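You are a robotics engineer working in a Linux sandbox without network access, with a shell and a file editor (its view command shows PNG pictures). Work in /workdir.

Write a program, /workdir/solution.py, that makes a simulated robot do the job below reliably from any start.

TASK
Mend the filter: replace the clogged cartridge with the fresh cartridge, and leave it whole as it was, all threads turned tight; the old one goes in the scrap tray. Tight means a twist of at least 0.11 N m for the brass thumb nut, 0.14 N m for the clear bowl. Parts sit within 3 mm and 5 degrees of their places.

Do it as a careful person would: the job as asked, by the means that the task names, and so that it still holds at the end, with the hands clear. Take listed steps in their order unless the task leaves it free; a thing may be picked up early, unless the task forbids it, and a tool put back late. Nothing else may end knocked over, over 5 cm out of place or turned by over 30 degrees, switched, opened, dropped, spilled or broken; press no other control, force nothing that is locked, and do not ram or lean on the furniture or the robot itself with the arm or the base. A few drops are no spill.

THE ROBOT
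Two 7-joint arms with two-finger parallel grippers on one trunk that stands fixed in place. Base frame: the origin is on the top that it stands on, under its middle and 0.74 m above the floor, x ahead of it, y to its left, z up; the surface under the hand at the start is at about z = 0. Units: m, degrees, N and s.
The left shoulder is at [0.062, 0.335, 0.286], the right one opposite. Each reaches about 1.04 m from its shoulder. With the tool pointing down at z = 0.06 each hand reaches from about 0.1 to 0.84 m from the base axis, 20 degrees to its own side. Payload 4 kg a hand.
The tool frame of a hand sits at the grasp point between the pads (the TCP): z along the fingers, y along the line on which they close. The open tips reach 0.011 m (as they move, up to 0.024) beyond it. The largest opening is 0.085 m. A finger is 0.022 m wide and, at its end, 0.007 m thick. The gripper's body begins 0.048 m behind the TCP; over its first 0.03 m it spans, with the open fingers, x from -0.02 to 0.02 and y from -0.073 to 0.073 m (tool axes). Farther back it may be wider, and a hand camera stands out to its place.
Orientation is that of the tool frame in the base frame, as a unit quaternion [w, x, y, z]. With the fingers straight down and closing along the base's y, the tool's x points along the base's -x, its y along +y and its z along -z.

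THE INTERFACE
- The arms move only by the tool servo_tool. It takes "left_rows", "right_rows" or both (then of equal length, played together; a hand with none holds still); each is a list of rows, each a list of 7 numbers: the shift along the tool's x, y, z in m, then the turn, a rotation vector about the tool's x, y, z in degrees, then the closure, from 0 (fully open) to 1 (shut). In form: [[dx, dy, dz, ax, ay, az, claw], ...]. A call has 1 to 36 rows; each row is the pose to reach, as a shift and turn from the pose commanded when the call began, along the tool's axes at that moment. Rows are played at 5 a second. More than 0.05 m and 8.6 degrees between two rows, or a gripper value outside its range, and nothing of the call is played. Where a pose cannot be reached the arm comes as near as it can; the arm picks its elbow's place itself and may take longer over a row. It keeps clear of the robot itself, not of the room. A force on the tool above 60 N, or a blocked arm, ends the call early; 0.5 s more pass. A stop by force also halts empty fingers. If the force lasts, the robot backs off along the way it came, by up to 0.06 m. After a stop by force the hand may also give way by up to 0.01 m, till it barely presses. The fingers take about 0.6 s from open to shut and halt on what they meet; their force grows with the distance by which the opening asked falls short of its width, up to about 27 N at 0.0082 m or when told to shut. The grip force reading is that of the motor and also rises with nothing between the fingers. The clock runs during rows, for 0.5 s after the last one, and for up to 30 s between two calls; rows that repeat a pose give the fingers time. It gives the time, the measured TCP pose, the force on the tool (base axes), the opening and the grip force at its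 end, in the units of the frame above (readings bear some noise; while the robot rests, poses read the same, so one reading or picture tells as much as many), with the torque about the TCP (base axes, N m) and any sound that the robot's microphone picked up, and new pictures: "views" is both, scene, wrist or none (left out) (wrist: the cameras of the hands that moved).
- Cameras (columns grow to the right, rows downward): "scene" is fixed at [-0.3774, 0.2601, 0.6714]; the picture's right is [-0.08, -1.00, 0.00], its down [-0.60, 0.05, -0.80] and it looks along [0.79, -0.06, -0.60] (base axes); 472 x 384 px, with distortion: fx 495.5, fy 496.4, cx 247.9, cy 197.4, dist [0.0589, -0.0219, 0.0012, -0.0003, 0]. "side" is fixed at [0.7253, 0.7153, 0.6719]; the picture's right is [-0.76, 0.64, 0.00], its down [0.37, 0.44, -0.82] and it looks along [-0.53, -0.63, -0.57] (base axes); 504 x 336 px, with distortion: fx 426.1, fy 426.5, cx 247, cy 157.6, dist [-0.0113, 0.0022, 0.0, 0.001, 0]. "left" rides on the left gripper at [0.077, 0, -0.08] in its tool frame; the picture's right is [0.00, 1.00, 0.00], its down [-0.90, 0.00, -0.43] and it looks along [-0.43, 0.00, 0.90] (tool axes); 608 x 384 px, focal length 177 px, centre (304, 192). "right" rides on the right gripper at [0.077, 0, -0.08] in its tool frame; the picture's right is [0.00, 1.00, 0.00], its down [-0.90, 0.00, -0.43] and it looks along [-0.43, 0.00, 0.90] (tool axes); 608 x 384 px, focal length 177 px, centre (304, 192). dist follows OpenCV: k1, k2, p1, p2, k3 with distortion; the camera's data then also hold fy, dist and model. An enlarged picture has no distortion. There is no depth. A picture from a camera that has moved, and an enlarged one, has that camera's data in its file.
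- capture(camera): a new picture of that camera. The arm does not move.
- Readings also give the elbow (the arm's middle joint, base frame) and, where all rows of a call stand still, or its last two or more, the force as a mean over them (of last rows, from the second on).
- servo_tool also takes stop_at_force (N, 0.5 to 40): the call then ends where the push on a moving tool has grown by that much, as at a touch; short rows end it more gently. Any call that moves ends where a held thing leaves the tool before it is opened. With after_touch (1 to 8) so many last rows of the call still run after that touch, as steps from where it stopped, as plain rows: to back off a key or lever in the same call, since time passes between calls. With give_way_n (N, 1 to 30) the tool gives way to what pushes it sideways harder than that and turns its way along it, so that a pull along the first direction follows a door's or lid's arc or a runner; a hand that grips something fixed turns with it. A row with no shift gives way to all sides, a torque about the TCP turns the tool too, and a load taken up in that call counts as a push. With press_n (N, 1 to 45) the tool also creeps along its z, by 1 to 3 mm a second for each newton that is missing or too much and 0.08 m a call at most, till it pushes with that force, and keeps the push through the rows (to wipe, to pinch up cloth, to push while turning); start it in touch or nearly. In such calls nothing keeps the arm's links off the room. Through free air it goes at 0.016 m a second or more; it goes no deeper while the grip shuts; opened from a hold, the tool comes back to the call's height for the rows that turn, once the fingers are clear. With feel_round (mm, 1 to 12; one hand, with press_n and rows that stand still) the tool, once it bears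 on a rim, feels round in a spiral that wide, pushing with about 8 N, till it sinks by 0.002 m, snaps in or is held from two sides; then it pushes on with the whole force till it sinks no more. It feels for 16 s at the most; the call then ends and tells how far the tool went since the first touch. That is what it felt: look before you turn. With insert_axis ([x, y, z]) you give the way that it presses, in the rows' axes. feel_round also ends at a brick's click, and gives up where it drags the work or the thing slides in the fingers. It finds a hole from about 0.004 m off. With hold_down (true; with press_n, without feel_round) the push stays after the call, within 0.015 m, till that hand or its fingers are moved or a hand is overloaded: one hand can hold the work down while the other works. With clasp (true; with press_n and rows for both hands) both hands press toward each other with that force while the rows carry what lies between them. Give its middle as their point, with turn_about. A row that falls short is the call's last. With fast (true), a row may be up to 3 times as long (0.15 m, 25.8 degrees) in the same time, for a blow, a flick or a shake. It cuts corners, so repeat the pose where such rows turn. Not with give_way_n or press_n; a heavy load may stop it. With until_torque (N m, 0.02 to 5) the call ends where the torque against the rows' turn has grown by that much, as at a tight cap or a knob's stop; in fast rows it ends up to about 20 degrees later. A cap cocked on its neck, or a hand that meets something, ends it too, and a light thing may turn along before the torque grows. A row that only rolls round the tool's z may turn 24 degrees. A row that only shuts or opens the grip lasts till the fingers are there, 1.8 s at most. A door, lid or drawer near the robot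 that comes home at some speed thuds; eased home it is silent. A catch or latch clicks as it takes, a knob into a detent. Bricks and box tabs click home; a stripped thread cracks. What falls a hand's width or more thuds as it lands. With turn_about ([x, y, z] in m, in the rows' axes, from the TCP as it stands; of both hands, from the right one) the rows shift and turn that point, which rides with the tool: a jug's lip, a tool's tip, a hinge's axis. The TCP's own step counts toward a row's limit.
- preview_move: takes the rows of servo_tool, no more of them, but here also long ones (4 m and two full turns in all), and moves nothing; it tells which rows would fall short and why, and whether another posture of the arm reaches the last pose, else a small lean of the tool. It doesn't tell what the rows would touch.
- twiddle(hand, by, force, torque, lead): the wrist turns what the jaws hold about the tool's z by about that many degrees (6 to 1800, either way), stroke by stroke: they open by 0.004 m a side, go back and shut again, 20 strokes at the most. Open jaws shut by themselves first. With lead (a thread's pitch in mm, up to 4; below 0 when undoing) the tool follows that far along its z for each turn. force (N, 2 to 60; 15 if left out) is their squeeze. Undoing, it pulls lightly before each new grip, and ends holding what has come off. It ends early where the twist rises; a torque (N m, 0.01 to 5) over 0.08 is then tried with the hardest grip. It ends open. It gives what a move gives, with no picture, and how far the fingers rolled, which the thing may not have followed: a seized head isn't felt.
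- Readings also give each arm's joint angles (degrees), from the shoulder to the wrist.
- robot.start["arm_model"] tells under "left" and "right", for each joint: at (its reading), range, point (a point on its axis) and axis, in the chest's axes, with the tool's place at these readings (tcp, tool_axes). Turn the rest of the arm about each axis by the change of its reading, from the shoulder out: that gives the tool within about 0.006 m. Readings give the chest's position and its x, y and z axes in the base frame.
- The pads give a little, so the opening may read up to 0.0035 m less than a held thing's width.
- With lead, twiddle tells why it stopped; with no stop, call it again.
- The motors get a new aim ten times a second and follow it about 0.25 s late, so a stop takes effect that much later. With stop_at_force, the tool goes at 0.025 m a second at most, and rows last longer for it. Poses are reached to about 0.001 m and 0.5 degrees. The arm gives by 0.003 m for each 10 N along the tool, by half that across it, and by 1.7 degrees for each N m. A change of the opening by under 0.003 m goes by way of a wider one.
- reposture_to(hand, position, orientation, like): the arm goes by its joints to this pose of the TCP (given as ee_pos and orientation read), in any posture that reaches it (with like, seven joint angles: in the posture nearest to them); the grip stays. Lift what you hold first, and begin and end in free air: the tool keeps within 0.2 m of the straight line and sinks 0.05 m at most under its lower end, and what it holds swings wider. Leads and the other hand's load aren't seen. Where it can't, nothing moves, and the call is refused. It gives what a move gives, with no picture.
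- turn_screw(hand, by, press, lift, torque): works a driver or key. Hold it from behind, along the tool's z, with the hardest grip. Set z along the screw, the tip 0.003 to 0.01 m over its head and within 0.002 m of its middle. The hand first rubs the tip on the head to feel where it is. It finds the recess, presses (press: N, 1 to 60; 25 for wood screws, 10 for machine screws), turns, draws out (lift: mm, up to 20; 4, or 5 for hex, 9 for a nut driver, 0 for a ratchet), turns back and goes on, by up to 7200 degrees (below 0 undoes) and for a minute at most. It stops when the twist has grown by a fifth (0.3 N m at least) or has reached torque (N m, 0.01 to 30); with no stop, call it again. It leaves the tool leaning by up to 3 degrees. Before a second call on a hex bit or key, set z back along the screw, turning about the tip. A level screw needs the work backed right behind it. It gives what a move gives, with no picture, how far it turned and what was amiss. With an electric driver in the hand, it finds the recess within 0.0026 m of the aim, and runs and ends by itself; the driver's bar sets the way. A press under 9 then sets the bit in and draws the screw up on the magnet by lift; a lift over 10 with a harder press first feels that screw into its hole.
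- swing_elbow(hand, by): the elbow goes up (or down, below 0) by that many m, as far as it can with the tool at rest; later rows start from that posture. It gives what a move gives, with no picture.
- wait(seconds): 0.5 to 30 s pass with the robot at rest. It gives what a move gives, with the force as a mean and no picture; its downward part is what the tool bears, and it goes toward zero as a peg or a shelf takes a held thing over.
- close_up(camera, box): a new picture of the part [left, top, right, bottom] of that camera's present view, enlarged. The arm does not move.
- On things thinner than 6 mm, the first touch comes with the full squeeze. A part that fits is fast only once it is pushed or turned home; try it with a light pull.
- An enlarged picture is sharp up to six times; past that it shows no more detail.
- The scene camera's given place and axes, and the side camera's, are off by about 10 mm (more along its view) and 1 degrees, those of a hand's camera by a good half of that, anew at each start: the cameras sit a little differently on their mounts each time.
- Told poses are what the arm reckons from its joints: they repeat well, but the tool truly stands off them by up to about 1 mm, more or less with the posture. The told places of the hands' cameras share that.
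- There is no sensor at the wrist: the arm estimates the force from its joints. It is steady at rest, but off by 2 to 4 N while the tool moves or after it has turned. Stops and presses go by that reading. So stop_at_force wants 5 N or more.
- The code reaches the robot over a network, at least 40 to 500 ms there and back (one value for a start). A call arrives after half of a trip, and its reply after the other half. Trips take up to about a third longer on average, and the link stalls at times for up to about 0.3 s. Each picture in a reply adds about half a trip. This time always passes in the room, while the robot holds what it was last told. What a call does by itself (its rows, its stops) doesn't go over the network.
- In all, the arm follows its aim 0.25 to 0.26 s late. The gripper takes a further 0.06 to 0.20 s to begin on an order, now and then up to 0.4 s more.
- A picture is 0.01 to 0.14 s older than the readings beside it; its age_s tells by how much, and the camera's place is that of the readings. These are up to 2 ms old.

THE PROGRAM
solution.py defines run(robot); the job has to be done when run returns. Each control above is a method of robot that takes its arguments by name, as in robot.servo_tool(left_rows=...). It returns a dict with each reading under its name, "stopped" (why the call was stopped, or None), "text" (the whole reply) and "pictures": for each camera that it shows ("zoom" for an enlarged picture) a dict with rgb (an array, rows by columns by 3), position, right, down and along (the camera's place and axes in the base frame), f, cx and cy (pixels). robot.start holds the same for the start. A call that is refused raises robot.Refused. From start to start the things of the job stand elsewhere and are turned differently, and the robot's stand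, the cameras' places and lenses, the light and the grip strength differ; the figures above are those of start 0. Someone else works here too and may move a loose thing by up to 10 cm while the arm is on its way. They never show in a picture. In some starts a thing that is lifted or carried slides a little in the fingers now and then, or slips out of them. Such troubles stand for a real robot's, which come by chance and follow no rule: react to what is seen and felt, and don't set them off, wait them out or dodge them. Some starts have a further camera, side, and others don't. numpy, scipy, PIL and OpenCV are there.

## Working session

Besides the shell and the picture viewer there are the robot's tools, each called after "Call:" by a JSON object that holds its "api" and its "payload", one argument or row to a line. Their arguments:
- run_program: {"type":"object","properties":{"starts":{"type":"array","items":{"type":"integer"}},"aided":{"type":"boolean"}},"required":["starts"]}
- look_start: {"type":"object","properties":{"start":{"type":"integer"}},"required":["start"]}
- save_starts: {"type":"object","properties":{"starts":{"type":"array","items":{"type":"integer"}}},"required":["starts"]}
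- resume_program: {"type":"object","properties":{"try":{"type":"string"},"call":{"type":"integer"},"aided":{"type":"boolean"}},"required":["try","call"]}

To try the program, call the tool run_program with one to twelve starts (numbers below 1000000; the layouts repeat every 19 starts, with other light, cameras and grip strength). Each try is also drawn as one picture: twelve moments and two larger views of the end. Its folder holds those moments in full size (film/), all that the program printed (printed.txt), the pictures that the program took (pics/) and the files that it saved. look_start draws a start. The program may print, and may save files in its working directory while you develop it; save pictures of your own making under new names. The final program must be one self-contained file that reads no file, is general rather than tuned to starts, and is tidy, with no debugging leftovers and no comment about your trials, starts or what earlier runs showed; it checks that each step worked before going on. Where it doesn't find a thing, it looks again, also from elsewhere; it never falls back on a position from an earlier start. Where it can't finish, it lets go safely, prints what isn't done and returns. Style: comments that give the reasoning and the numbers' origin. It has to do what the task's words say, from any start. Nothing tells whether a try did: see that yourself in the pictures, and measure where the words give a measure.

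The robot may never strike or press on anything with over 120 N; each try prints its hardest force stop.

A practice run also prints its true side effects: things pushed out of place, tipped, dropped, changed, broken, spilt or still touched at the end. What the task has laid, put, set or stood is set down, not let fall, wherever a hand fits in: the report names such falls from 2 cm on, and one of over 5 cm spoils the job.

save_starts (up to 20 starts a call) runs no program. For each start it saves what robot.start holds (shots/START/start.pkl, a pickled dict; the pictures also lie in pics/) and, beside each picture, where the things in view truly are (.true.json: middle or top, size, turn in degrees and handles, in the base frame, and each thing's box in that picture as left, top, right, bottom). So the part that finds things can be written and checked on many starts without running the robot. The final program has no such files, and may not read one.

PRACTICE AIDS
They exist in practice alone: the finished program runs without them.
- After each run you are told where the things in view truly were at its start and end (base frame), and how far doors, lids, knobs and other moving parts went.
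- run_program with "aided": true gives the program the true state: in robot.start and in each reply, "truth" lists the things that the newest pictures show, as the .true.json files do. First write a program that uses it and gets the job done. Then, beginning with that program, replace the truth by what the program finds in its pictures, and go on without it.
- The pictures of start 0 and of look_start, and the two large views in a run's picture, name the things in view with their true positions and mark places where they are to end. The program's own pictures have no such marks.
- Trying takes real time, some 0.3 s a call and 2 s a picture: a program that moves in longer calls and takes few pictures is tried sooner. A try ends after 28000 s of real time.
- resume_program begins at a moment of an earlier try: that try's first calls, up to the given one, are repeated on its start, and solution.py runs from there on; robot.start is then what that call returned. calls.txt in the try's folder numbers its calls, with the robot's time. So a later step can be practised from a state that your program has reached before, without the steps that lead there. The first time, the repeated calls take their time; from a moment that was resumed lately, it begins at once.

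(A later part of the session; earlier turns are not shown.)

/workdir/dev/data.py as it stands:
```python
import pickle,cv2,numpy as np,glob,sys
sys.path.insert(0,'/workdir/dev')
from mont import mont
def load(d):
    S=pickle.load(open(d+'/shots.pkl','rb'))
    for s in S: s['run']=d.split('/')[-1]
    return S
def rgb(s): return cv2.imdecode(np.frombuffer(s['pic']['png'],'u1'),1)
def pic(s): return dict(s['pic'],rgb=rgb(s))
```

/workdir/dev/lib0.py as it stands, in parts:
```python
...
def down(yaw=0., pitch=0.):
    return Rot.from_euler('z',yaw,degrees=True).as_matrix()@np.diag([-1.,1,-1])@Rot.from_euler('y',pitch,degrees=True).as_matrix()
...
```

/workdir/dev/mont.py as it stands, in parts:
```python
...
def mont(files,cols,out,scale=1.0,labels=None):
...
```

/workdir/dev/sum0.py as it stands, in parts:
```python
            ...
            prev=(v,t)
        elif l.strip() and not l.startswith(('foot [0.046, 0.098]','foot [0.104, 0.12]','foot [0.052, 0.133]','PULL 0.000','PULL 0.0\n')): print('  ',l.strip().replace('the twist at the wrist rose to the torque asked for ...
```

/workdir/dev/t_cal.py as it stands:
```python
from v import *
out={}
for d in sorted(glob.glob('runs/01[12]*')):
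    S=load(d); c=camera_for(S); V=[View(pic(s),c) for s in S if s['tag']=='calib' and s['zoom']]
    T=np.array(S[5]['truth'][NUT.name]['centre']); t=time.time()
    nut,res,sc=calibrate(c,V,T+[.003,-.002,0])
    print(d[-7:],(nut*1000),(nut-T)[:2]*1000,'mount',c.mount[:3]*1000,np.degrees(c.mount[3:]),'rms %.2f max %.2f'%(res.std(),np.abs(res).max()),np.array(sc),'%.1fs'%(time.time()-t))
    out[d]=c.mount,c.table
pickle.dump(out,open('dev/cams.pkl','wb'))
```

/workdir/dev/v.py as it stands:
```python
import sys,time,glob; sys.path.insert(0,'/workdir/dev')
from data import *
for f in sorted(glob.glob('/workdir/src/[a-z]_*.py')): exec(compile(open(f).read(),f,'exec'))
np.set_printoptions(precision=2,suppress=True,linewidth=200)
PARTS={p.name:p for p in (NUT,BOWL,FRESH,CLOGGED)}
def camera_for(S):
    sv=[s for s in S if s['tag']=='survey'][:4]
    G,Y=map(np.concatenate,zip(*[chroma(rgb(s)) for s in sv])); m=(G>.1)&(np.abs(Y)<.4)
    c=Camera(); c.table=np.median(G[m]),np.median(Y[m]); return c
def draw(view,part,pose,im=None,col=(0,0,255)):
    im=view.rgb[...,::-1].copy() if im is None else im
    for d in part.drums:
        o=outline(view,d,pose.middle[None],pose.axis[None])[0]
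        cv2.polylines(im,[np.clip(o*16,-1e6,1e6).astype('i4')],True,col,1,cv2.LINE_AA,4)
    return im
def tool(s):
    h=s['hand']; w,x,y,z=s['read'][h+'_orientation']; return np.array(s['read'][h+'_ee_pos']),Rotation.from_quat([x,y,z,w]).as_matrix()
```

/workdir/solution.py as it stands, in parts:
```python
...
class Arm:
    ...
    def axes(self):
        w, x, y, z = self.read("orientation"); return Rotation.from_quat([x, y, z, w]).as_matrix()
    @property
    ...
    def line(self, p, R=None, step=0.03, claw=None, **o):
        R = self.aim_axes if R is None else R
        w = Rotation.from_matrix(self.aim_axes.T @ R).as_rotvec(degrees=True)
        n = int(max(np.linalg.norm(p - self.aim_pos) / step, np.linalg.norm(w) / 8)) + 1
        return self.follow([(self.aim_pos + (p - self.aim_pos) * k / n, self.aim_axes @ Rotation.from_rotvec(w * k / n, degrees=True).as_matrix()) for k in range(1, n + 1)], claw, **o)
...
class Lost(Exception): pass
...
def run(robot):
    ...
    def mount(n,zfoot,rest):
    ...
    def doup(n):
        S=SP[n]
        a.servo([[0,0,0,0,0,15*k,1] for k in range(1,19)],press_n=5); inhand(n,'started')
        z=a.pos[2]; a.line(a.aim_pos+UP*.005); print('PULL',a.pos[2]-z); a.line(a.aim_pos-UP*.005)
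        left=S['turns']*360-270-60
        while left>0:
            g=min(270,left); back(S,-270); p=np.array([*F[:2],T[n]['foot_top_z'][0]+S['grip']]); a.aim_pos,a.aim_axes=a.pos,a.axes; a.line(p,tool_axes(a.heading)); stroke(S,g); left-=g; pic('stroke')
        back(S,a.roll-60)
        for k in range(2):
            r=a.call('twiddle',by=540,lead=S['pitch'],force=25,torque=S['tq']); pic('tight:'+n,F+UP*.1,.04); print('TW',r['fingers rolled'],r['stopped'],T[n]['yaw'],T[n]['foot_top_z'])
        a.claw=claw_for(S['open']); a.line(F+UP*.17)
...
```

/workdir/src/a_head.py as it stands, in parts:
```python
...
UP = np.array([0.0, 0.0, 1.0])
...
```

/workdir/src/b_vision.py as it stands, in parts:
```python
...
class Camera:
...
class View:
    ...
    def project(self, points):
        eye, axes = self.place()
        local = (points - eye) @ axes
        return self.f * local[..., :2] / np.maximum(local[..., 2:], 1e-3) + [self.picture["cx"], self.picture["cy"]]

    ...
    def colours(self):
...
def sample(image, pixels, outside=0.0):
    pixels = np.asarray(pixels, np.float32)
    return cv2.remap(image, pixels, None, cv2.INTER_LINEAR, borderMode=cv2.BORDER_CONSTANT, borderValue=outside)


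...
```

View /workdir/pics/m.png

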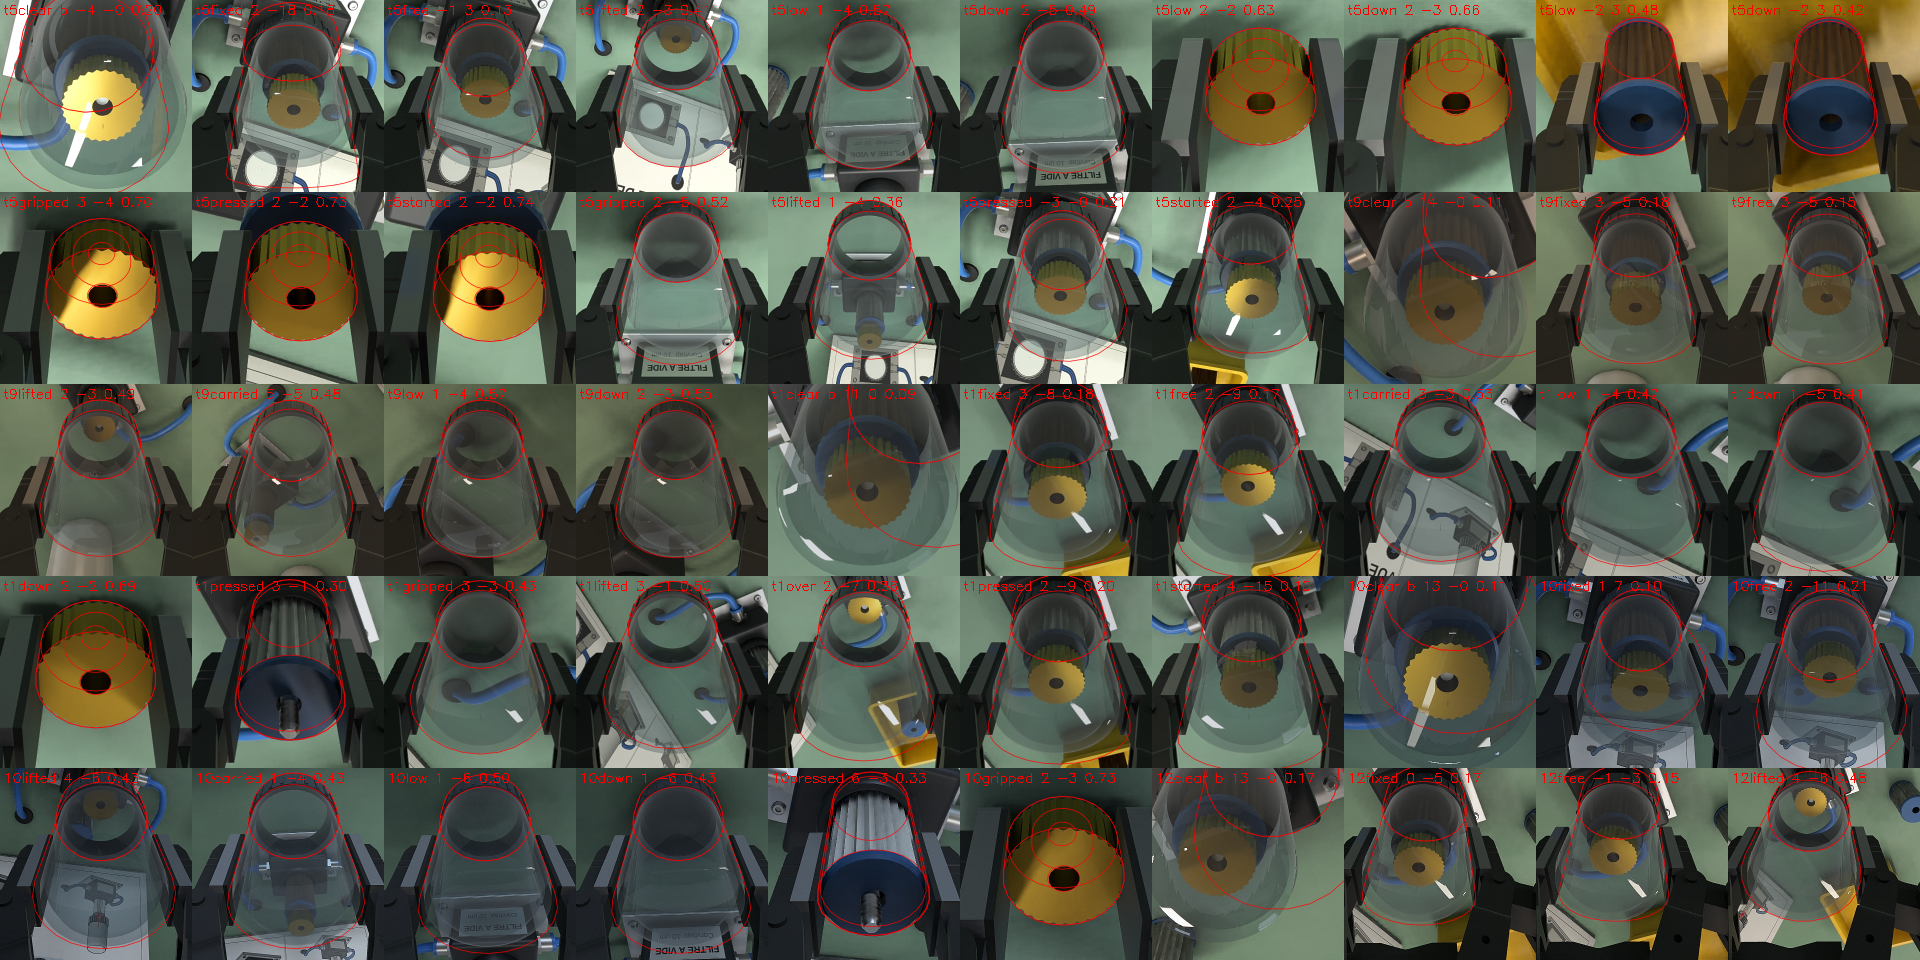

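```bash
cd /workdir && sed -i 's/0\.0125, /0.0127, /g; s/0\.0275, /0.028, /g; s/0\.0167, /0.0166, /g' src/a_head.py && python3 dev/t_cal.py >/dev/null; python3 dev/t_fit.py | grep -v -E "felt|started|free|down|pressed|fixed"
cat > src/c_bench.py <<'E'

CELL = 0.005
TALLEST = 0.27
GRID = np.stack(np.meshgrid(np.arange(-0.3, 0.85, CELL), np.arange(-0.7, 0.7, CELL), [0.0]), axis=-1)[:, :, 0]


def carve(views):
    bare = [cv2.erode((view.colours["thing"] < 0.45).astype(np.float32), np.ones((2, 2))) for view in views]
    levels = np.arange(0, TALLEST + 0.04, CELL)
    free = np.array([sum(sample(mask, view.project(GRID + z * UP)) for view, mask in zip(views, bare)) > 0.95 for z in levels])
    roomy = ndimage.minimum_filter1d(free, 7, axis=0, origin=-3, mode="constant", cval=1)
    roomy[levels >= TALLEST] = True
    return levels[roomy.argmax(axis=0)].astype(np.float32)
E
cat > dev/t_carve.py <<'E'
from v import *
cams=pickle.load(open('dev/cams.pkl','rb')); ims=[]; lab=[]
for d in sorted(cams):
    S=load(d); c=Camera(); c.mount,c.table=cams[d]
    V=[View(pic(s),c) for s in S[:20] if not s['zoom']]; t=time.time()
    H=carve(V); print(len(V),time.time()-t)
    im=cv2.applyColorMap((np.sqrt(H/.27)*255).clip(0,255).astype('u1'),cv2.COLORMAP_TURBO); im[H==0]=255
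    ims.append(im[::-1].copy()); lab.append(d[-7:])
mont(ims,4,'pics/m.png',1.8,lab)
E
python3 dev/t_carve.py
```

```text
brass thumb nut fetch              8 mean [ 0.07 -0.01  0.    0.    0.69] sd [0.44 0.36 0.   0.   0.05] minscore 0.59
brass thumb nut fetch2             8 mean [ 0.17 -0.23  0.    0.    0.7 ] sd [0.47 0.45 0.   0.   0.19] minscore 0.22
brass thumb nut hand carried       9 mean [ 0.81  0.03 -1.05 -0.58  0.63] sd [0.43 0.24 0.64 0.46 0.09] minscore 0.49
brass thumb nut hand gripped       7 mean [ 1.6   0.04 -2.28 -0.41  0.65] sd [0.75 0.38 0.78 0.97 0.07] minscore 0.51
brass thumb nut hand lifted        19 mean [ 0.55 -0.03 -0.79 -0.05  0.68] sd [0.7  0.45 0.79 0.71 0.07] minscore 0.50
brass thumb nut hand low           9 mean [ 1.05 -0.12 -1.17 -0.47  0.69] sd [0.57 0.39 0.48 0.71 0.05] minscore 0.62
brass thumb nut hand over          6 mean [ 0.41 -0.05 -0.71  0.35  0.71] sd [0.48 0.23 0.57 0.43 0.04] minscore 0.68
brass thumb nut over               12 mean [0.01 0.06 0.   0.   0.83] sd [0.13 0.15 0.   0.   0.02] minscore 0.80
brass thumb nut put                8 mean [0.13 0.09 0.   0.   0.7 ] sd [0.55 0.46 0.   0.   0.07] minscore 0.55
clear bowl fetch                   5 mean [ 0.4  -0.05 -0.    0.    0.31] sd [0.77 0.69 0.   0.   0.04] minscore 0.26
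clear bowl fetch2                  5 mean [0.13 0.14 0.   0.   0.34] sd [0.55 0.58 0.   0.   0.06] minscore 0.27
clear bowl hand carried            12 mean [ 1.71 -0.14 -1.68  2.86  0.49] sd [1.22 0.25 0.88 2.38 0.09] minscore 0.40
clear bowl hand gripped            5 mean [ 1.69 -0.01 -2.03  1.73  0.5 ] sd [0.97 0.25 0.77 1.78 0.04] minscore 0.43
clear bowl hand lifted             17 mean [ 1.91 -0.01 -2.56  1.98  0.44] sd [1.13 0.38 1.67 1.64 0.05] minscore 0.36
clear bowl hand low                12 mean [ 1.31 -0.04 -2.3   1.76  0.52] sd [1.08 0.36 0.88 1.61 0.06] minscore 0.40
clear bowl hand over               5 mean [ 1.68 -0.01 -1.51  3.07  0.42] sd [1.44 0.47 1.56 2.09 0.03] minscore 0.37
clear bowl over                    12 mean [ 8.57  5.77 -0.03  0.    0.13] sd [ 7.85 12.93  0.05  0.    0.03] minscore 0.10
clear bowl put                     8 mean [ 0.37 -0.05 -0.    0.    0.31] sd [0.72 0.52 0.   0.   0.03] minscore 0.26
clogged cartridge hand carried     9 mean [-0.47 -0.07  0.88  0.84  0.58] sd [0.46 0.43 0.54 0.26 0.04] minscore 0.51
clogged cartridge hand lifted      9 mean [ 0.54  0.1   0.52 -0.03  0.62] sd [0.33 0.45 0.61 0.32 0.04] minscore 0.55
clogged cartridge hand low         9 mean [-0.42  0.07  0.82  0.31  0.51] sd [1.25 0.38 1.08 1.11 0.05] minscore 0.37
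clogged cartridge over             9 mean [ 0.34  0.02 -0.    0.    0.49] sd [0.15 0.2  0.   0.   0.03] minscore 0.44
clogged cartridge put              9 mean [ 0.    0.05 -0.    0.    0.43] sd [0.3  0.26 0.   0.   0.02] minscore 0.41
fresh cartridge fetch              10 mean [0.25 0.26 0.   0.   0.69] sd [0.34 0.38 0.   0.   0.06] minscore 0.59
fresh cartridge fetch2             9 mean [ 0.25  0.14 -0.    0.    0.72] sd [0.34 0.34 0.   0.   0.08] minscore 0.60
fresh cartridge hand gripped       9 mean [0.26 0.09 0.19 0.24 0.57] sd [0.44 0.32 0.69 0.23 0.07] minscore 0.43
fresh cartridge hand lifted        8 mean [0.25 0.24 0.35 0.43 0.55] sd [0.48 0.29 0.51 0.2  0.06] minscore 0.43
fresh cartridge hand over          8 mean [ 0.1  -0.11  0.75  0.18  0.53] sd [0.65 0.39 0.56 0.16 0.02] minscore 0.50
fresh cartridge over               8 mean [ 0.39 -0.16 -0.    0.    0.45] sd [0.47 0.37 0.   0.   0.03] minscore 0.38
12 2.0466654300689697
12 2.0263328552246094
12 2.0218400955200195
12 2.2064874172210693
12 2.126875877380371
12 2.794285774230957
12 2.5531628131866455
12 2.3097784519195557
12 2.4290719032287598
12 2.273123025894165
12 2.1141366958618164
12 2.1464338302612305
```

View /workdir/pics/m.png

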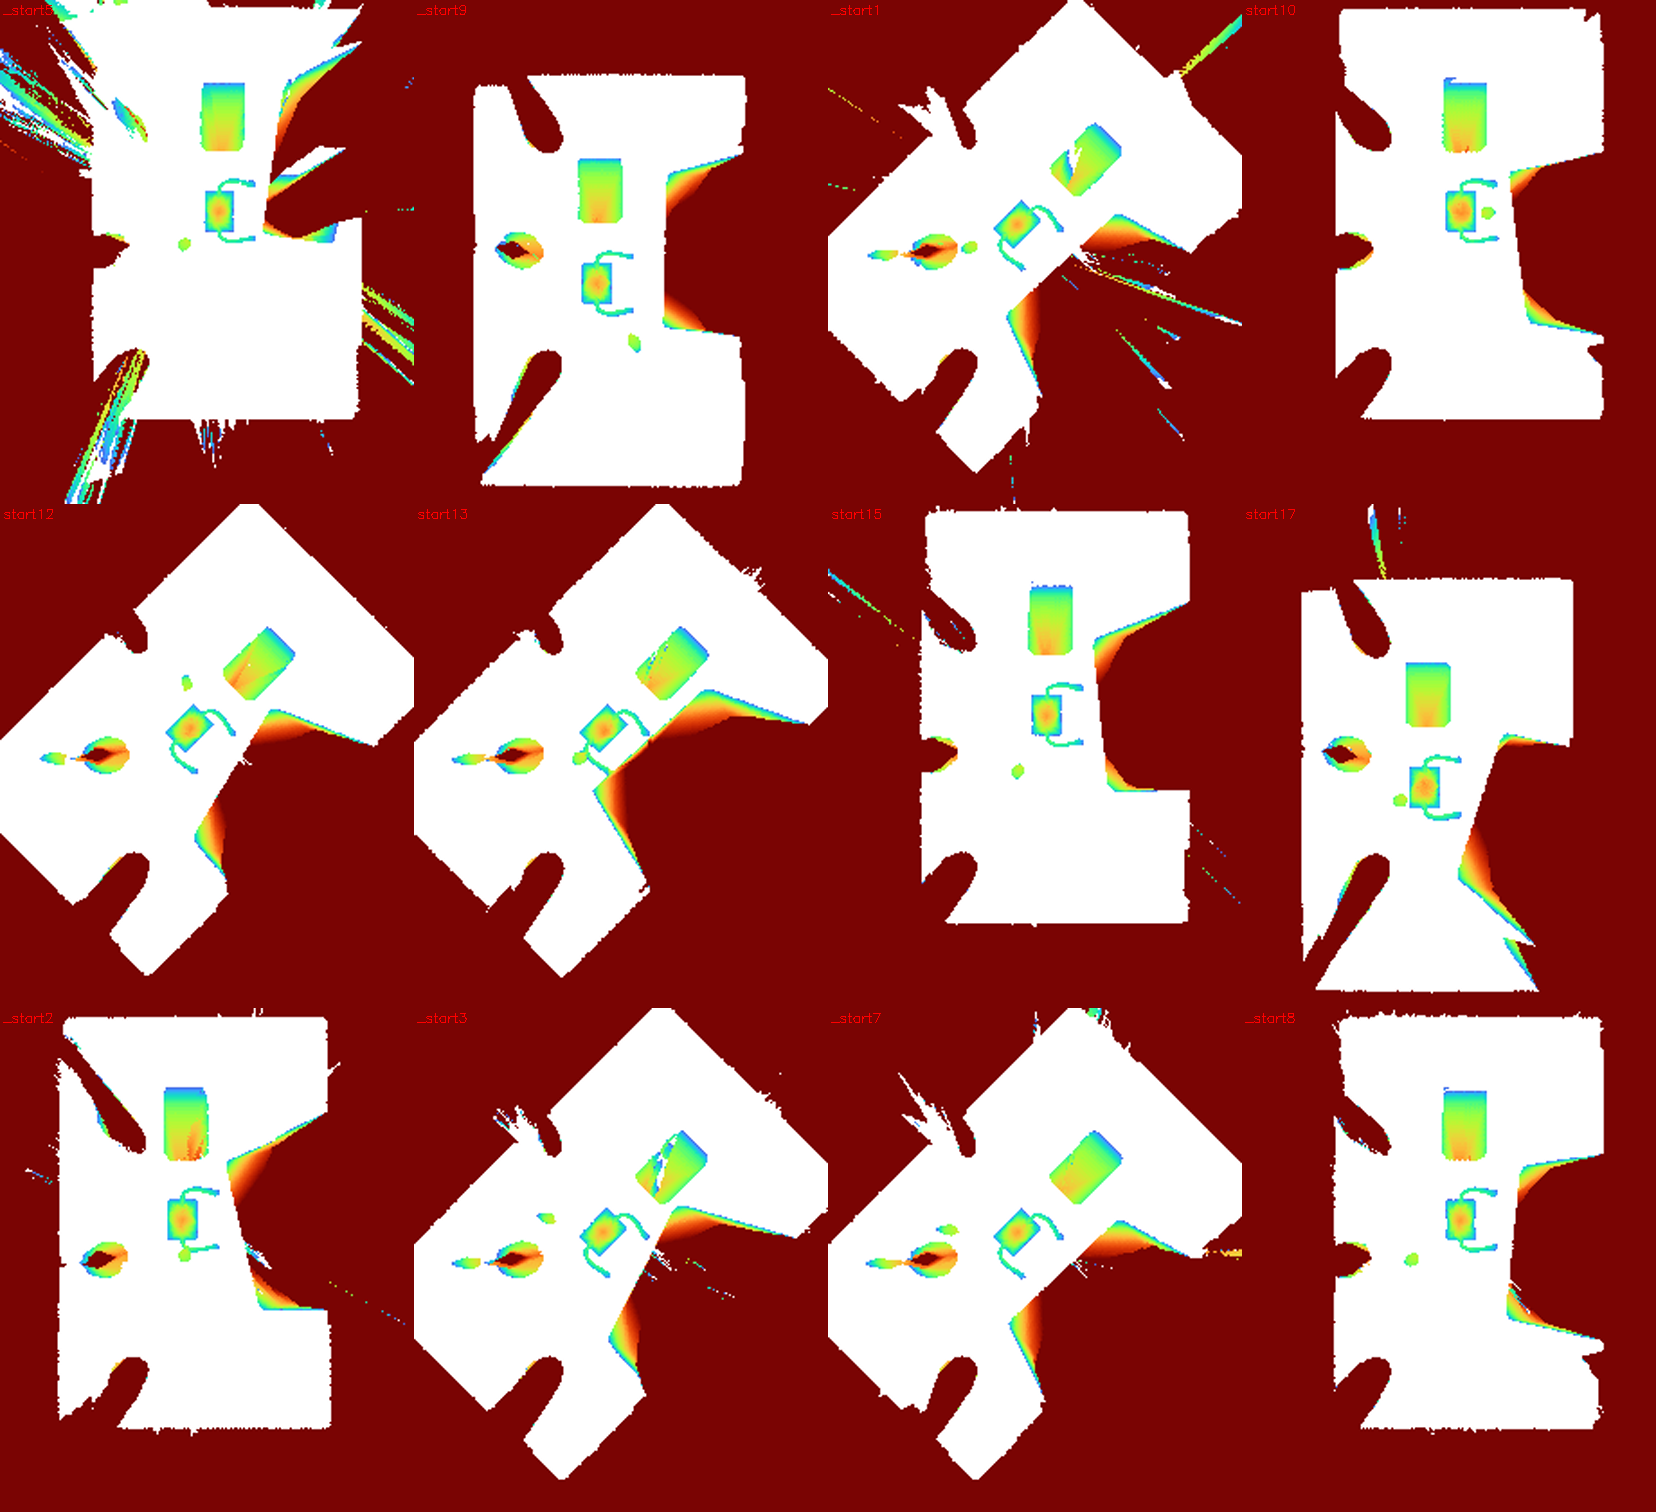

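```bash
cd /workdir && python3 - <<'E'
import pickle,json,glob,numpy as np
for i in range(19):
    s=pickle.load(open(f'shots/{i}/start.pkl','rb'))
    T={}
    for f in glob.glob(f'shots/{i}/pics/*.true.json')+glob.glob(f'shots/{i}/*.true.json'):
        j=json.load(open(f)); j=j if isinstance(j,list) else j.get('things',j)
        for t in j:
            if 'centre' in t: T[t['name']]=t
    g=lambda n:T[n]['centre'][:2] if n in T else None
    print(i,np.round(s['left_ee_pos'],2),s['left_joint angles'][6],np.round(s['right_ee_pos'],2),s['right_joint angles'][6],'F',g('clear bowl'),'fresh',g('fresh cartridge'),'tray',g('scrap tray'))
m=s['arm_model']['right']; print([j['range'] for j in m['joints']] if 'joints' in m else m)
E
grep -h -E "TOUCH|left the|heard|press|feel" runs/012_start2/log.txt | cut -c1-420 | head -24
```

```text
0 [0.43 0.45 0.39] -148.8 [0.38 0.01 0.36] 133.9 F [0.223, 0.074] fresh [0.086, 0.113] tray [0.407, 0.244]
1 [0.45 0.44 0.38] -154.7 [ 0.37 -0.04  0.4 ] 137.0 F [0.223, 0.074] fresh [0.096, 0.011] tray [0.407, 0.244]
2 [0.36 0.47 0.37] -153.7 [0.37 0.07 0.41] 128.0 F [0.205, 0.11] fresh [0.212, 0.01] tray [0.215, 0.36]
3 [0.41 0.53 0.37] -144.1 [0.46 0.   0.36] 138.3 F [0.223, 0.074] fresh [0.075, 0.112] tray [0.407, 0.244]
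4 [0.39 0.38 0.36] 146.4 [ 0.37 -0.06  0.33] 136.4 F [0.223, 0.074] fresh [0.025, -0.111] tray [0.407, 0.244]
5 [0.38 0.5  0.38] -147.1 [0.38 0.03 0.28] 131.2 F [0.305, 0.11] fresh [0.209, 0.018] tray [0.315, 0.36]
6 [0.38 0.5  0.31] -145.6 [0.38 0.02 0.28] 131.6 F [0.205, 0.11] fresh [0.203, -0.184] tray [0.215, 0.36]
7 [0.33 0.33 0.39] 144.8 [ 0.38 -0.01  0.28] 134.6 F [0.223, 0.074] fresh [0.037, 0.081] tray [0.407, 0.244]
8 [0.43 0.45 0.37] -154.9 [0.38 0.02 0.35] 132.9 F [0.305, 0.11] fresh [0.172, 0.0] tray [0.315, 0.36]
9 [0.46 0.04 0.38] 138.6 [ 0.38 -0.39  0.31] 137.2 F [0.205, -0.09] fresh [0.308, -0.252] tray None
10 [0.42 0.49 0.37] -150.3 [0.37 0.05 0.34] 130.0 F [0.305, 0.11] fresh [0.379, 0.105] tray [0.315, 0.36]
11 [0.46 0.42 0.31] -158.3 [ 0.45 -0.08  0.36] 141.6 F [0.223, 0.074] fresh [0.042, -0.136] tray [0.407, 0.244]
12 [0.43 0.54 0.37] -143.1 [0.38 0.03 0.31] 131.0 F [0.223, 0.074] fresh [0.215, 0.195] tray [0.407, 0.244]
13 [0.4  0.43 0.34] -158.8 [ 0.37 -0.05  0.41] 137.5 F [0.223, 0.074] fresh [0.158, -0.007] tray [0.407, 0.244]
14 [0.48 0.56 0.32] -137.1 [0.37 0.07 0.38] 129.5 F [0.205, 0.11] fresh [0.084, -0.089] tray [0.215, 0.36]
15 [0.39 0.49 0.4 ] -148.3 [0.38 0.02 0.28] 131.5 F [0.305, 0.11] fresh [0.226, -0.046] tray [0.315, 0.36]
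16 [0.41 0.36 0.32] 133.8 [ 0.37 -0.05  0.31] 135.3 F [0.305, 0.11] fresh [0.366, -0.168] tray [0.315, 0.36]
17 [0.37 0.07 0.41] 136.2 [ 0.4  -0.23  0.37] 133.4 F [0.205, -0.09] fresh [0.138, -0.126] tray [0.215, 0.16]
18 [0.45 0.44 0.35] -150.5 [0.38 0.02 0.35] 133.7 F [0.305, 0.11] fresh [0.257, -0.009] tray [0.315, 0.36]
{'at': [49.98, 21.47, 3.92, 71.07, -1.45, 87.51, 133.75], 'range': [[-175.0, 175.0], [-126.0, 126.0], [-175.0, 175.0], [2.0, 145.0], [-175.0, 175.0], [-117.0, 117.0], [-175.0, 175.0]], 'point': [[0.06, -0.33, -0.1283], [0.0641, -0.3335, 0.0], [0.1185, -0.2786, 0.1958], [0.1634, -0.2152, 0.3914], [0.3027, -0.0603, 0.3822], [0.3758, 0.0163, 0.3776], [0.3756, 0.0164, 0.2101]], 'axis': [[0.0, 0.0, 1.0], [-0.7659, 0.643, 0.0], [-0.2354, -0.2803, -0.9306], [-0.7232, 0.6902, -0.025], [-0.6905, -0.722, 0.0435], [-0.7227, 0.6912, 0.0003], [0.0003, -0.0002, 1.0]], 'slides': [False, False, False, False, False, False, False], 'tcp': [0.3756, 0.0165, 0.0681], 'tool_axes': [[-1.0, -0.0004, 0.0003], [-0.0004, 1.0, 0.0002], [-0.0003, 0.0002, -1.0]]}
68 put>line 11 {'stop_at_force': 7} t=99.7 p=[0.3214, 0.0408, 0.0757] hd=155 tilt=0.6 F=[-0.7, 2.7, 1.4] o=0.0537 gf=29.5 q=[20, 53, -60, 102, 55, 59, 53] el=[0.38, -0.23, 0.54] stopped in row 5 (right hand): TOUCH
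127 put>line 11 {'stop_at_force': 7} t=216.7 p=[0.2798, 0.2208, 0.0274] hd=168 tilt=0.3 F=[1.1, 0.0, -1.3] o=0.0261 gf=30.1 q=[44, 68, -56, 72, 56, 68, 66] el=[0.34, -0.07, 0.45] stopped in row 10 (right hand): TOUCH
153 put>line 11 {'stop_at_force': 7} t=244.1 p=[0.2087, 0.3313, 0.0542] hd=78 tilt=0.0 F=[0.0, -1.2, 1.5] o=0.0333 gf=29.4 q=[66, 69, -37, 43, 35, 75, -14] el=[0.22, 0.03, 0.44] stopped in row 11 (right hand): TOUCH
184 mount>line 10 {'stop_at_force': 8} t=286.9 p=[0.2034, 0.1097, 0.0974] hd=-153 tilt=0.5 F=[4.0, 0.6, 2.1] o=0.0336 gf=29.5 q=[34, 57, -69, 99, 58, 68, 87] el=[0.36, -0.14, 0.52] stopped in row 9 (right hand): TOUCH
185 mount 6 {'press_n': 8} t=288.9 p=[0.2032, 0.1099, 0.0973] hd=-154 tilt=0.2 F=[2.9, -2.5, 9.2] o=0.0336 gf=30.0 q=[34, 57, -69, 99, 58, 68, 86] el=[0.35, -0.14, 0.52] 
## INHAND fresh cartridge pressed [-0.9 -0.3  1.3] tilt 0 o 0.0336 t 288.9
225 mount>line 10 {'stop_at_force': 8} t=333.1 p=[0.2038, 0.1097, 0.1289] hd=-154 tilt=0.5 F=[-0.3, 0.8, -1.8] o=0.0261 gf=29.6 q=[34, 54, -71, 96, 54, 71, 89] el=[0.34, -0.15, 0.54] stopped in row 10 (right hand): TOUCH
226 mount 6 {'press_n': 8} t=335.1 p=[0.2038, 0.1097, 0.1288] hd=-154 tilt=0.3 F=[-1.8, 0.5, 7.2] o=0.0261 gf=29.7 q=[34, 54, -71, 97, 54, 71, 89] el=[0.35, -0.15, 0.54] 
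## INHAND brass thumb nut pressed [-1.2 -0.2 -1.2] tilt 0 o 0.0261 t 335.1
229 doup 18 {'press_n': 5} t=343.7 p=[0.2047, 0.1088, 0.128] hd=-64 tilt=0.2 F=[-2.6, 2.0, 4.5] o=0.0255 gf=30.2 q=[72, 32, 2, 98, -1, 50, -134] el=[0.13, -0.12, 0.64] 
311 mount>line 9 {'stop_at_force': 8} t=514.7 p=[0.2039, 0.1092, 0.1177] hd=-153 tilt=0.3 F=[-0.4, -1.9, 0.0] o=0.0537 gf=29.6 q=[41, 44, -52, 98, 41, 58, 100] el=[0.29, -0.15, 0.59] stopped in row 8 (right hand): TOUCH
312 mount 6 {'press_n': 8} t=516.7 p=[0.2042, 0.1097, 0.1175] hd=-153 tilt=0.2 F=[0.0, -3.2, 6.7] o=0.0537 gf=29.8 q=[41, 45, -52, 98, 41, 58, 100] el=[0.29, -0.15, 0.59] 
## INHAND clear bowl pressed [-1.3  0.8 -2. ] tilt 5 o 0.0537 t 516.7
315 mount 6 {'press_n': 8, 'feel_round': 4} t=530.5 p=[0.2026, 0.1085, 0.1117] hd=-155 tilt=2.1 F=[0.5, -1.6, 1.9] o=0.0531 gf=29.2 q=[41, 43, -50, 100, 42, 55, 96] el=[0.28, -0.15, 0.59] the right tool went since the first touch: [-0.0016, -0.0015, -0.0058] | stopped in row 6 (right hand): it sank and bears again, or is held from two sides; the commanded pose is now the measured one
318 doup 18 {'press_n': 5} t=539.3 p=[0.205, 0.1074, 0.1092] hd=-66 tilt=1.2 F=[0.4, -6.6, 7.7] o=0.0531 gf=28.2 q=[87, 34, 22, 102, -16, 46, -123] el=[0.08, -0.09, 0.63] 
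```

```bash
cd /workdir && cat > src/a_head.py <<'E'
"""Mend the filter: swap the clogged cartridge for the fresh one and close it up tight.

One arm does the work and sees with its hand camera; the other is moved out of the way.
The order follows from how the filter is built: bowl off, nut off, old cartridge into
the tray, fresh cartridge on the stud, nut on, bowl on.

Every part is round, so one method finds them all, standing, lying or in the fingers: the
outline of a few coloured drums is matched to the pictures. A height map of the bench tells
where there is room for the hand and for parts that are put aside. Each step checks its
result by sight or touch; after a mishap the part is looked for, stood up if it lies, and
the step is done again.

Units are m, degrees and N. Sizes of the parts are those of this kind of filter, measured
in enlarged pictures and by touch; where things stand is always taken from the pictures.
"""
from dataclasses import dataclass
from functools import cached_property
from typing import NamedTuple

import cv2
import numpy as np
from scipy import ndimage
from scipy.optimize import least_squares
from scipy.spatial.transform import Rotation


class Mishap(Exception):
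    """A step went wrong in a way that another attempt may put right."""


class Stuck(Exception):
    """The job cannot be taken any further."""


# ------------------------------------------------------------------ geometry

UP = np.array([0.0, 0.0, 1.0])
FLAT = np.array([1.0, 1.0, 0.0])


def wrap(angle):
    return (angle + 180.0) % 360.0 - 180.0


def level(angle):
    """The horizontal unit vector (or vectors) of that bearing."""
    angle = np.radians(angle)
    return np.stack([np.cos(angle), np.sin(angle), np.zeros_like(angle)], axis=-1)


def bearing(vector):
    return np.degrees(np.arctan2(vector[..., 1], vector[..., 0]))


def length(vector):
    return np.linalg.norm(vector, axis=-1)


def ramp(x, low, high):
    """0 at low, 1 at high, straight in between."""
    return np.clip((x - low) / (high - low), 0, 1)


def combinations(*ranges):
    """Every combination of the values in the ranges, as one flat array for each range."""
    return [grid.ravel() for grid in np.meshgrid(*ranges, indexing="ij")]


# ----------------------------------------------------------------- the parts

class Pose(NamedTuple):
    """Where a round part is: its middle, and its axis from foot to top."""
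    middle: np.ndarray
    axis: np.ndarray


class Drum(NamedTuple):
    """A piece of a part as it looks. low and high run along the axis from the part's middle;
    where they are equal it is an end face, which shows from one side only."""
    colour: str
    radius: float
    low: float
    high: float
    weight: float


@dataclass(frozen=True)
class Part:
    name: str
    width: float         # across the place where it is gripped
    height: float
    seat: float          # height of its foot over the table when it is home
    pinch: float         # the point to grip, along the axis from the middle
    ahead: float         # how far beyond the TCP that point is held
    drums: tuple         # weighted so that a good match scores about 0.6
    lead: float = 0.0    # advance of its thread in one turn
    turns: float = 0.0   # from tight to free
    torque: float = 0.0  # N m to tighten it with
    reversible: bool = False

    @property
    def loose_seat(self):
        """Height of its foot when it rests on the filter with no thread engaged."""
        return self.seat + self.lead * self.turns

    def depth(self, axis):
        """How far its lowest point lies under its middle."""
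        upright = np.minimum(np.abs(axis[..., 2]), 1.0)
        return (self.height * upright + self.width * np.sqrt(1 - upright ** 2)) / 2

    def standing(self, foot):
        return Pose(foot + UP * self.height / 2, UP)


def cartridge(name, pleats):
    """Pleated paper between two like blue caps, 3 mm thick. Held by its upper half, which
    keeps the fingertips above the filter's neck."""
    return Part(name, width=0.034, height=0.052, seat=0.046, pinch=0.012, ahead=0.012, reversible=True,
                drums=(Drum("blue", 0.0166, 0.023, 0.026, 0.4), Drum("blue", 0.0166, -0.026, -0.023, 0.4),
                       Drum("thing", 0.0169, -0.026, 0.026, 0.3), Drum(pleats, 0.0163, -0.023, 0.023, 0.3)))


FRESH = cartridge("fresh cartridge", "grey")
CLOGGED = cartridge("clogged cartridge", "yellow")
# Both torques are about twice what the task asks, so that a weak grip or a coarse torque
# reading still leaves them tight, and no more than where each thread comes to its hard stop.
# The nut is a knurled disc 12 mm thick on a 4 mm collar, which has to point down.
NUT = Part("brass thumb nut", width=0.026, height=0.016, seat=0.098, pinch=0.002, ahead=0.016,
           lead=0.001, turns=6, torque=0.2,
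           drums=(Drum("yellow", 0.0128, -0.004, 0.008, 0.6), Drum("yellow", 0.007, -0.008, -0.004, 0.2),
                  Drum("gold", 0.0128, 0.008, 0.008, 0.3), Drum("gold", 0.0128, -0.004, -0.004, 0.3),
                  Drum("dark", 0.0033, 0.008, 0.008, 0.1), Drum("dark", 0.0033, -0.008, -0.008, 0.1)))
# The bowl's glass is only a haze; what shows well is the dark ring round its mouth.
BOWL = Part("clear bowl", width=0.053, height=0.081, seat=0.046, pinch=0.0095, ahead=0.012,
            lead=0.003, turns=2, torque=0.3,
            drums=(Drum("grey", 0.028, -0.0405, -0.0255, 1.3), Drum("dark", 0.028, -0.0405, -0.0255, 0.7),
                   Drum("grey", 0.026, -0.0255, 0.034, 0.5)))

HEAD_TOP, HEAD_REACH = 0.046, 0.065  # the filter's black head, and the corners of its plate
NECK_TOP, NECK_RADIUS = 0.060, 0.024
STUD_TOP = 0.110
TRAY_HALF, TRAY_RIM, TRAY_FLOOR, TRAY_WALL = np.array([0.075, 0.055]), 0.040, 0.004, 0.008

E
cat > src/b_vision.py <<'E'

# -------------------------------------------------------------------- seeing

SEEN = 0.3  # least score of a real match: parts give 0.4 to 0.8, other things up to about 0.2


def chroma(rgb):
    """How green and how warm each pixel is. Ratios of the channels hardly change with shade."""
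    red, green, blue = np.log(cv2.GaussianBlur(np.float32(rgb), (0, 0), 0.7) + 4).transpose(2, 0, 1)
    return green - (red + blue) / 2, red - blue


def sample(image, pixels, outside=0.0):
    """The image at a two-dimensional array of (column, row) places."""
    return cv2.remap(image, np.float32(pixels), None, cv2.INTER_LINEAR,
                     borderMode=cv2.BORDER_CONSTANT, borderValue=outside)


class Camera:
    """The working hand's camera, with what is learnt about it during the job."""

    def __init__(self, arm):
        self.arm = arm
        self.mount = np.zeros(6)  # its shift and turn (radians) from the told place, in its own axes
        self.table = None         # the chroma of the green table, which carries the colour cast
        self.first = View(arm.robot.start["pictures"][arm.hand], self), arm.place, arm.axes

    def picture(self):
        return View(self.arm.robot.capture(camera=self.arm.hand)["pictures"][self.arm.hand], self)

    def close_up(self, point, radius):
        """An enlarged picture of what lies within radius of the point."""
        # The camera rides on the tool, so the first picture's geometry serves for aiming.
        view, place, axes = self.first
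        point = place + axes @ self.arm.axes.T @ (point - self.arm.place)
        size = np.array(view.rgb.shape[1::-1])
        half = np.clip(radius * view.scale(point), size[1] / 12, size[1] / 2)  # sharp up to six times
        middle = np.clip(view.project(point), half, size - half)
        box = [int(edge) for edge in (*(middle - half), *(middle + half))]
        return View(self.arm.robot.close_up(camera=self.arm.hand, box=box)["pictures"]["zoom"], self)

    def learn_table(self, views):
        green, warm = np.concatenate([chroma(view.rgb) for view in views], axis=1)
        table = green > np.percentile(green, 95) - 0.06  # the one large green thing in view
        self.table = np.median(green[table]), np.median(warm[table])

    def calibrate(self, views, nut):
        """Learn the mount from views of the nut from all round; returns the nut's middle.

        An error of the mount turns with the hand while the nut stays, which tells them apart.
        The nut is seen to about 0.4 mm; the mount is said to be off by some 5 mm and 0.7 degrees.
        """
        for leeway in (0.008, 0.002):
            fits = [fit(NUT, [view], Pose(nut, UP), (leeway, leeway, 0)) for view in views]
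            sights = [(view, view.project(pose.middle)) for view, (score, pose) in zip(views, fits) if score > SEEN]

            def misfit(unknowns):
                self.mount = unknowns[:6]
                middle = np.array([*unknowns[6:], nut[2]])
                errors = [(view.project(middle) - pixel) / view.scale(middle) / 0.0004 for view, pixel in sights]
                return np.hstack([unknowns[:3] / 0.005, unknowns[3:6] / np.radians(0.7), *errors])

            best = least_squares(misfit, [*self.mount, *nut[:2]], x_scale=0.005, loss="soft_l1").x
            agreeing = np.sum(length(misfit(best)[6:].reshape(-1, 2)) < 3)
            nut = np.array([*best[6:], nut[2]])
        if agreeing < 0.7 * len(views):
            self.mount = np.zeros(6)
            raise Mishap("the views of the nut do not agree")
        return nut


class View:
    """A picture and the place it was taken from."""

    def __init__(self, picture, camera):
        self.picture, self.camera = picture, camera
        self.rgb = np.asarray(picture["rgb"])
        self.told_axes = np.array([picture[name] for name in ("right", "down", "along")]).T

    @property
    def eye(self):
        return self.picture["position"] + self.told_axes @ self.camera.mount[:3]

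    @property
    def axes(self):
        return self.told_axes @ Rotation.from_rotvec(self.camera.mount[3:]).as_matrix()

    def project(self, points):
        local = (points - self.eye) @ self.axes
        centre = self.picture["cx"], self.picture["cy"]
        return self.picture["f"] * local[..., :2] / np.maximum(local[..., 2:], 0.01) + centre

    def scale(self, point):
        """Pixels to the metre at that point."""
        return self.picture["f"] / max((point - self.eye) @ self.axes[:, 2], 0.05)

    @cached_property
    def colours(self):
        """For each colour, a map from 0 to 1 of how much each pixel has it.

        Against the table, brass and the tray are warmer by 0.5 or more, the caps colder by 0.4
        or more, and grey things lack its green. "gold" is brass that faces up: the nut's side
        mirrors the table and looks olive. Brass under the lamp is bleached, so glare counts too.
        """
        green, warm = chroma(self.rgb)
        green, warm = green - self.camera.table[0], warm - self.camera.table[1]
        yellow = np.maximum(ramp(warm, 0.1, 0.4), self.rgb[..., :2].min(axis=2) > 235)
        gold = yellow * np.maximum(ramp(warm / 2 - green, 0.2, 0.45), ramp(self.rgb[..., 0], 170.0, 220.0))
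        blue = ramp(-warm, 0.08, 0.38)
        pale = ramp(-green, 0, self.camera.table[0])
        maps = {"yellow": yellow, "gold": gold, "blue": blue, "grey": pale * (1 - yellow) * (1 - blue),
                "thing": np.maximum.reduce([pale, yellow, blue]),
                "dark": -0.7 * np.log(self.rgb.max(axis=2) + 8.0)}  # a step of 1 is four times darker
        return {name: np.float32(image) for name, image in maps.items()}

    def shows(self, colour, points, outside=0.0):
        """That colour's map at a two-dimensional array of points in the room."""
        return sample(self.colours[colour], self.project(points), outside)


def outline(view, drum, middles, axes):
    """The drum's silhouette for many poses of its part: two arcs and two straight sides."""
    half = (drum.high - drum.low) / 2
    middles = middles + axes * (drum.high + drum.low) / 2
    sight = view.eye - middles
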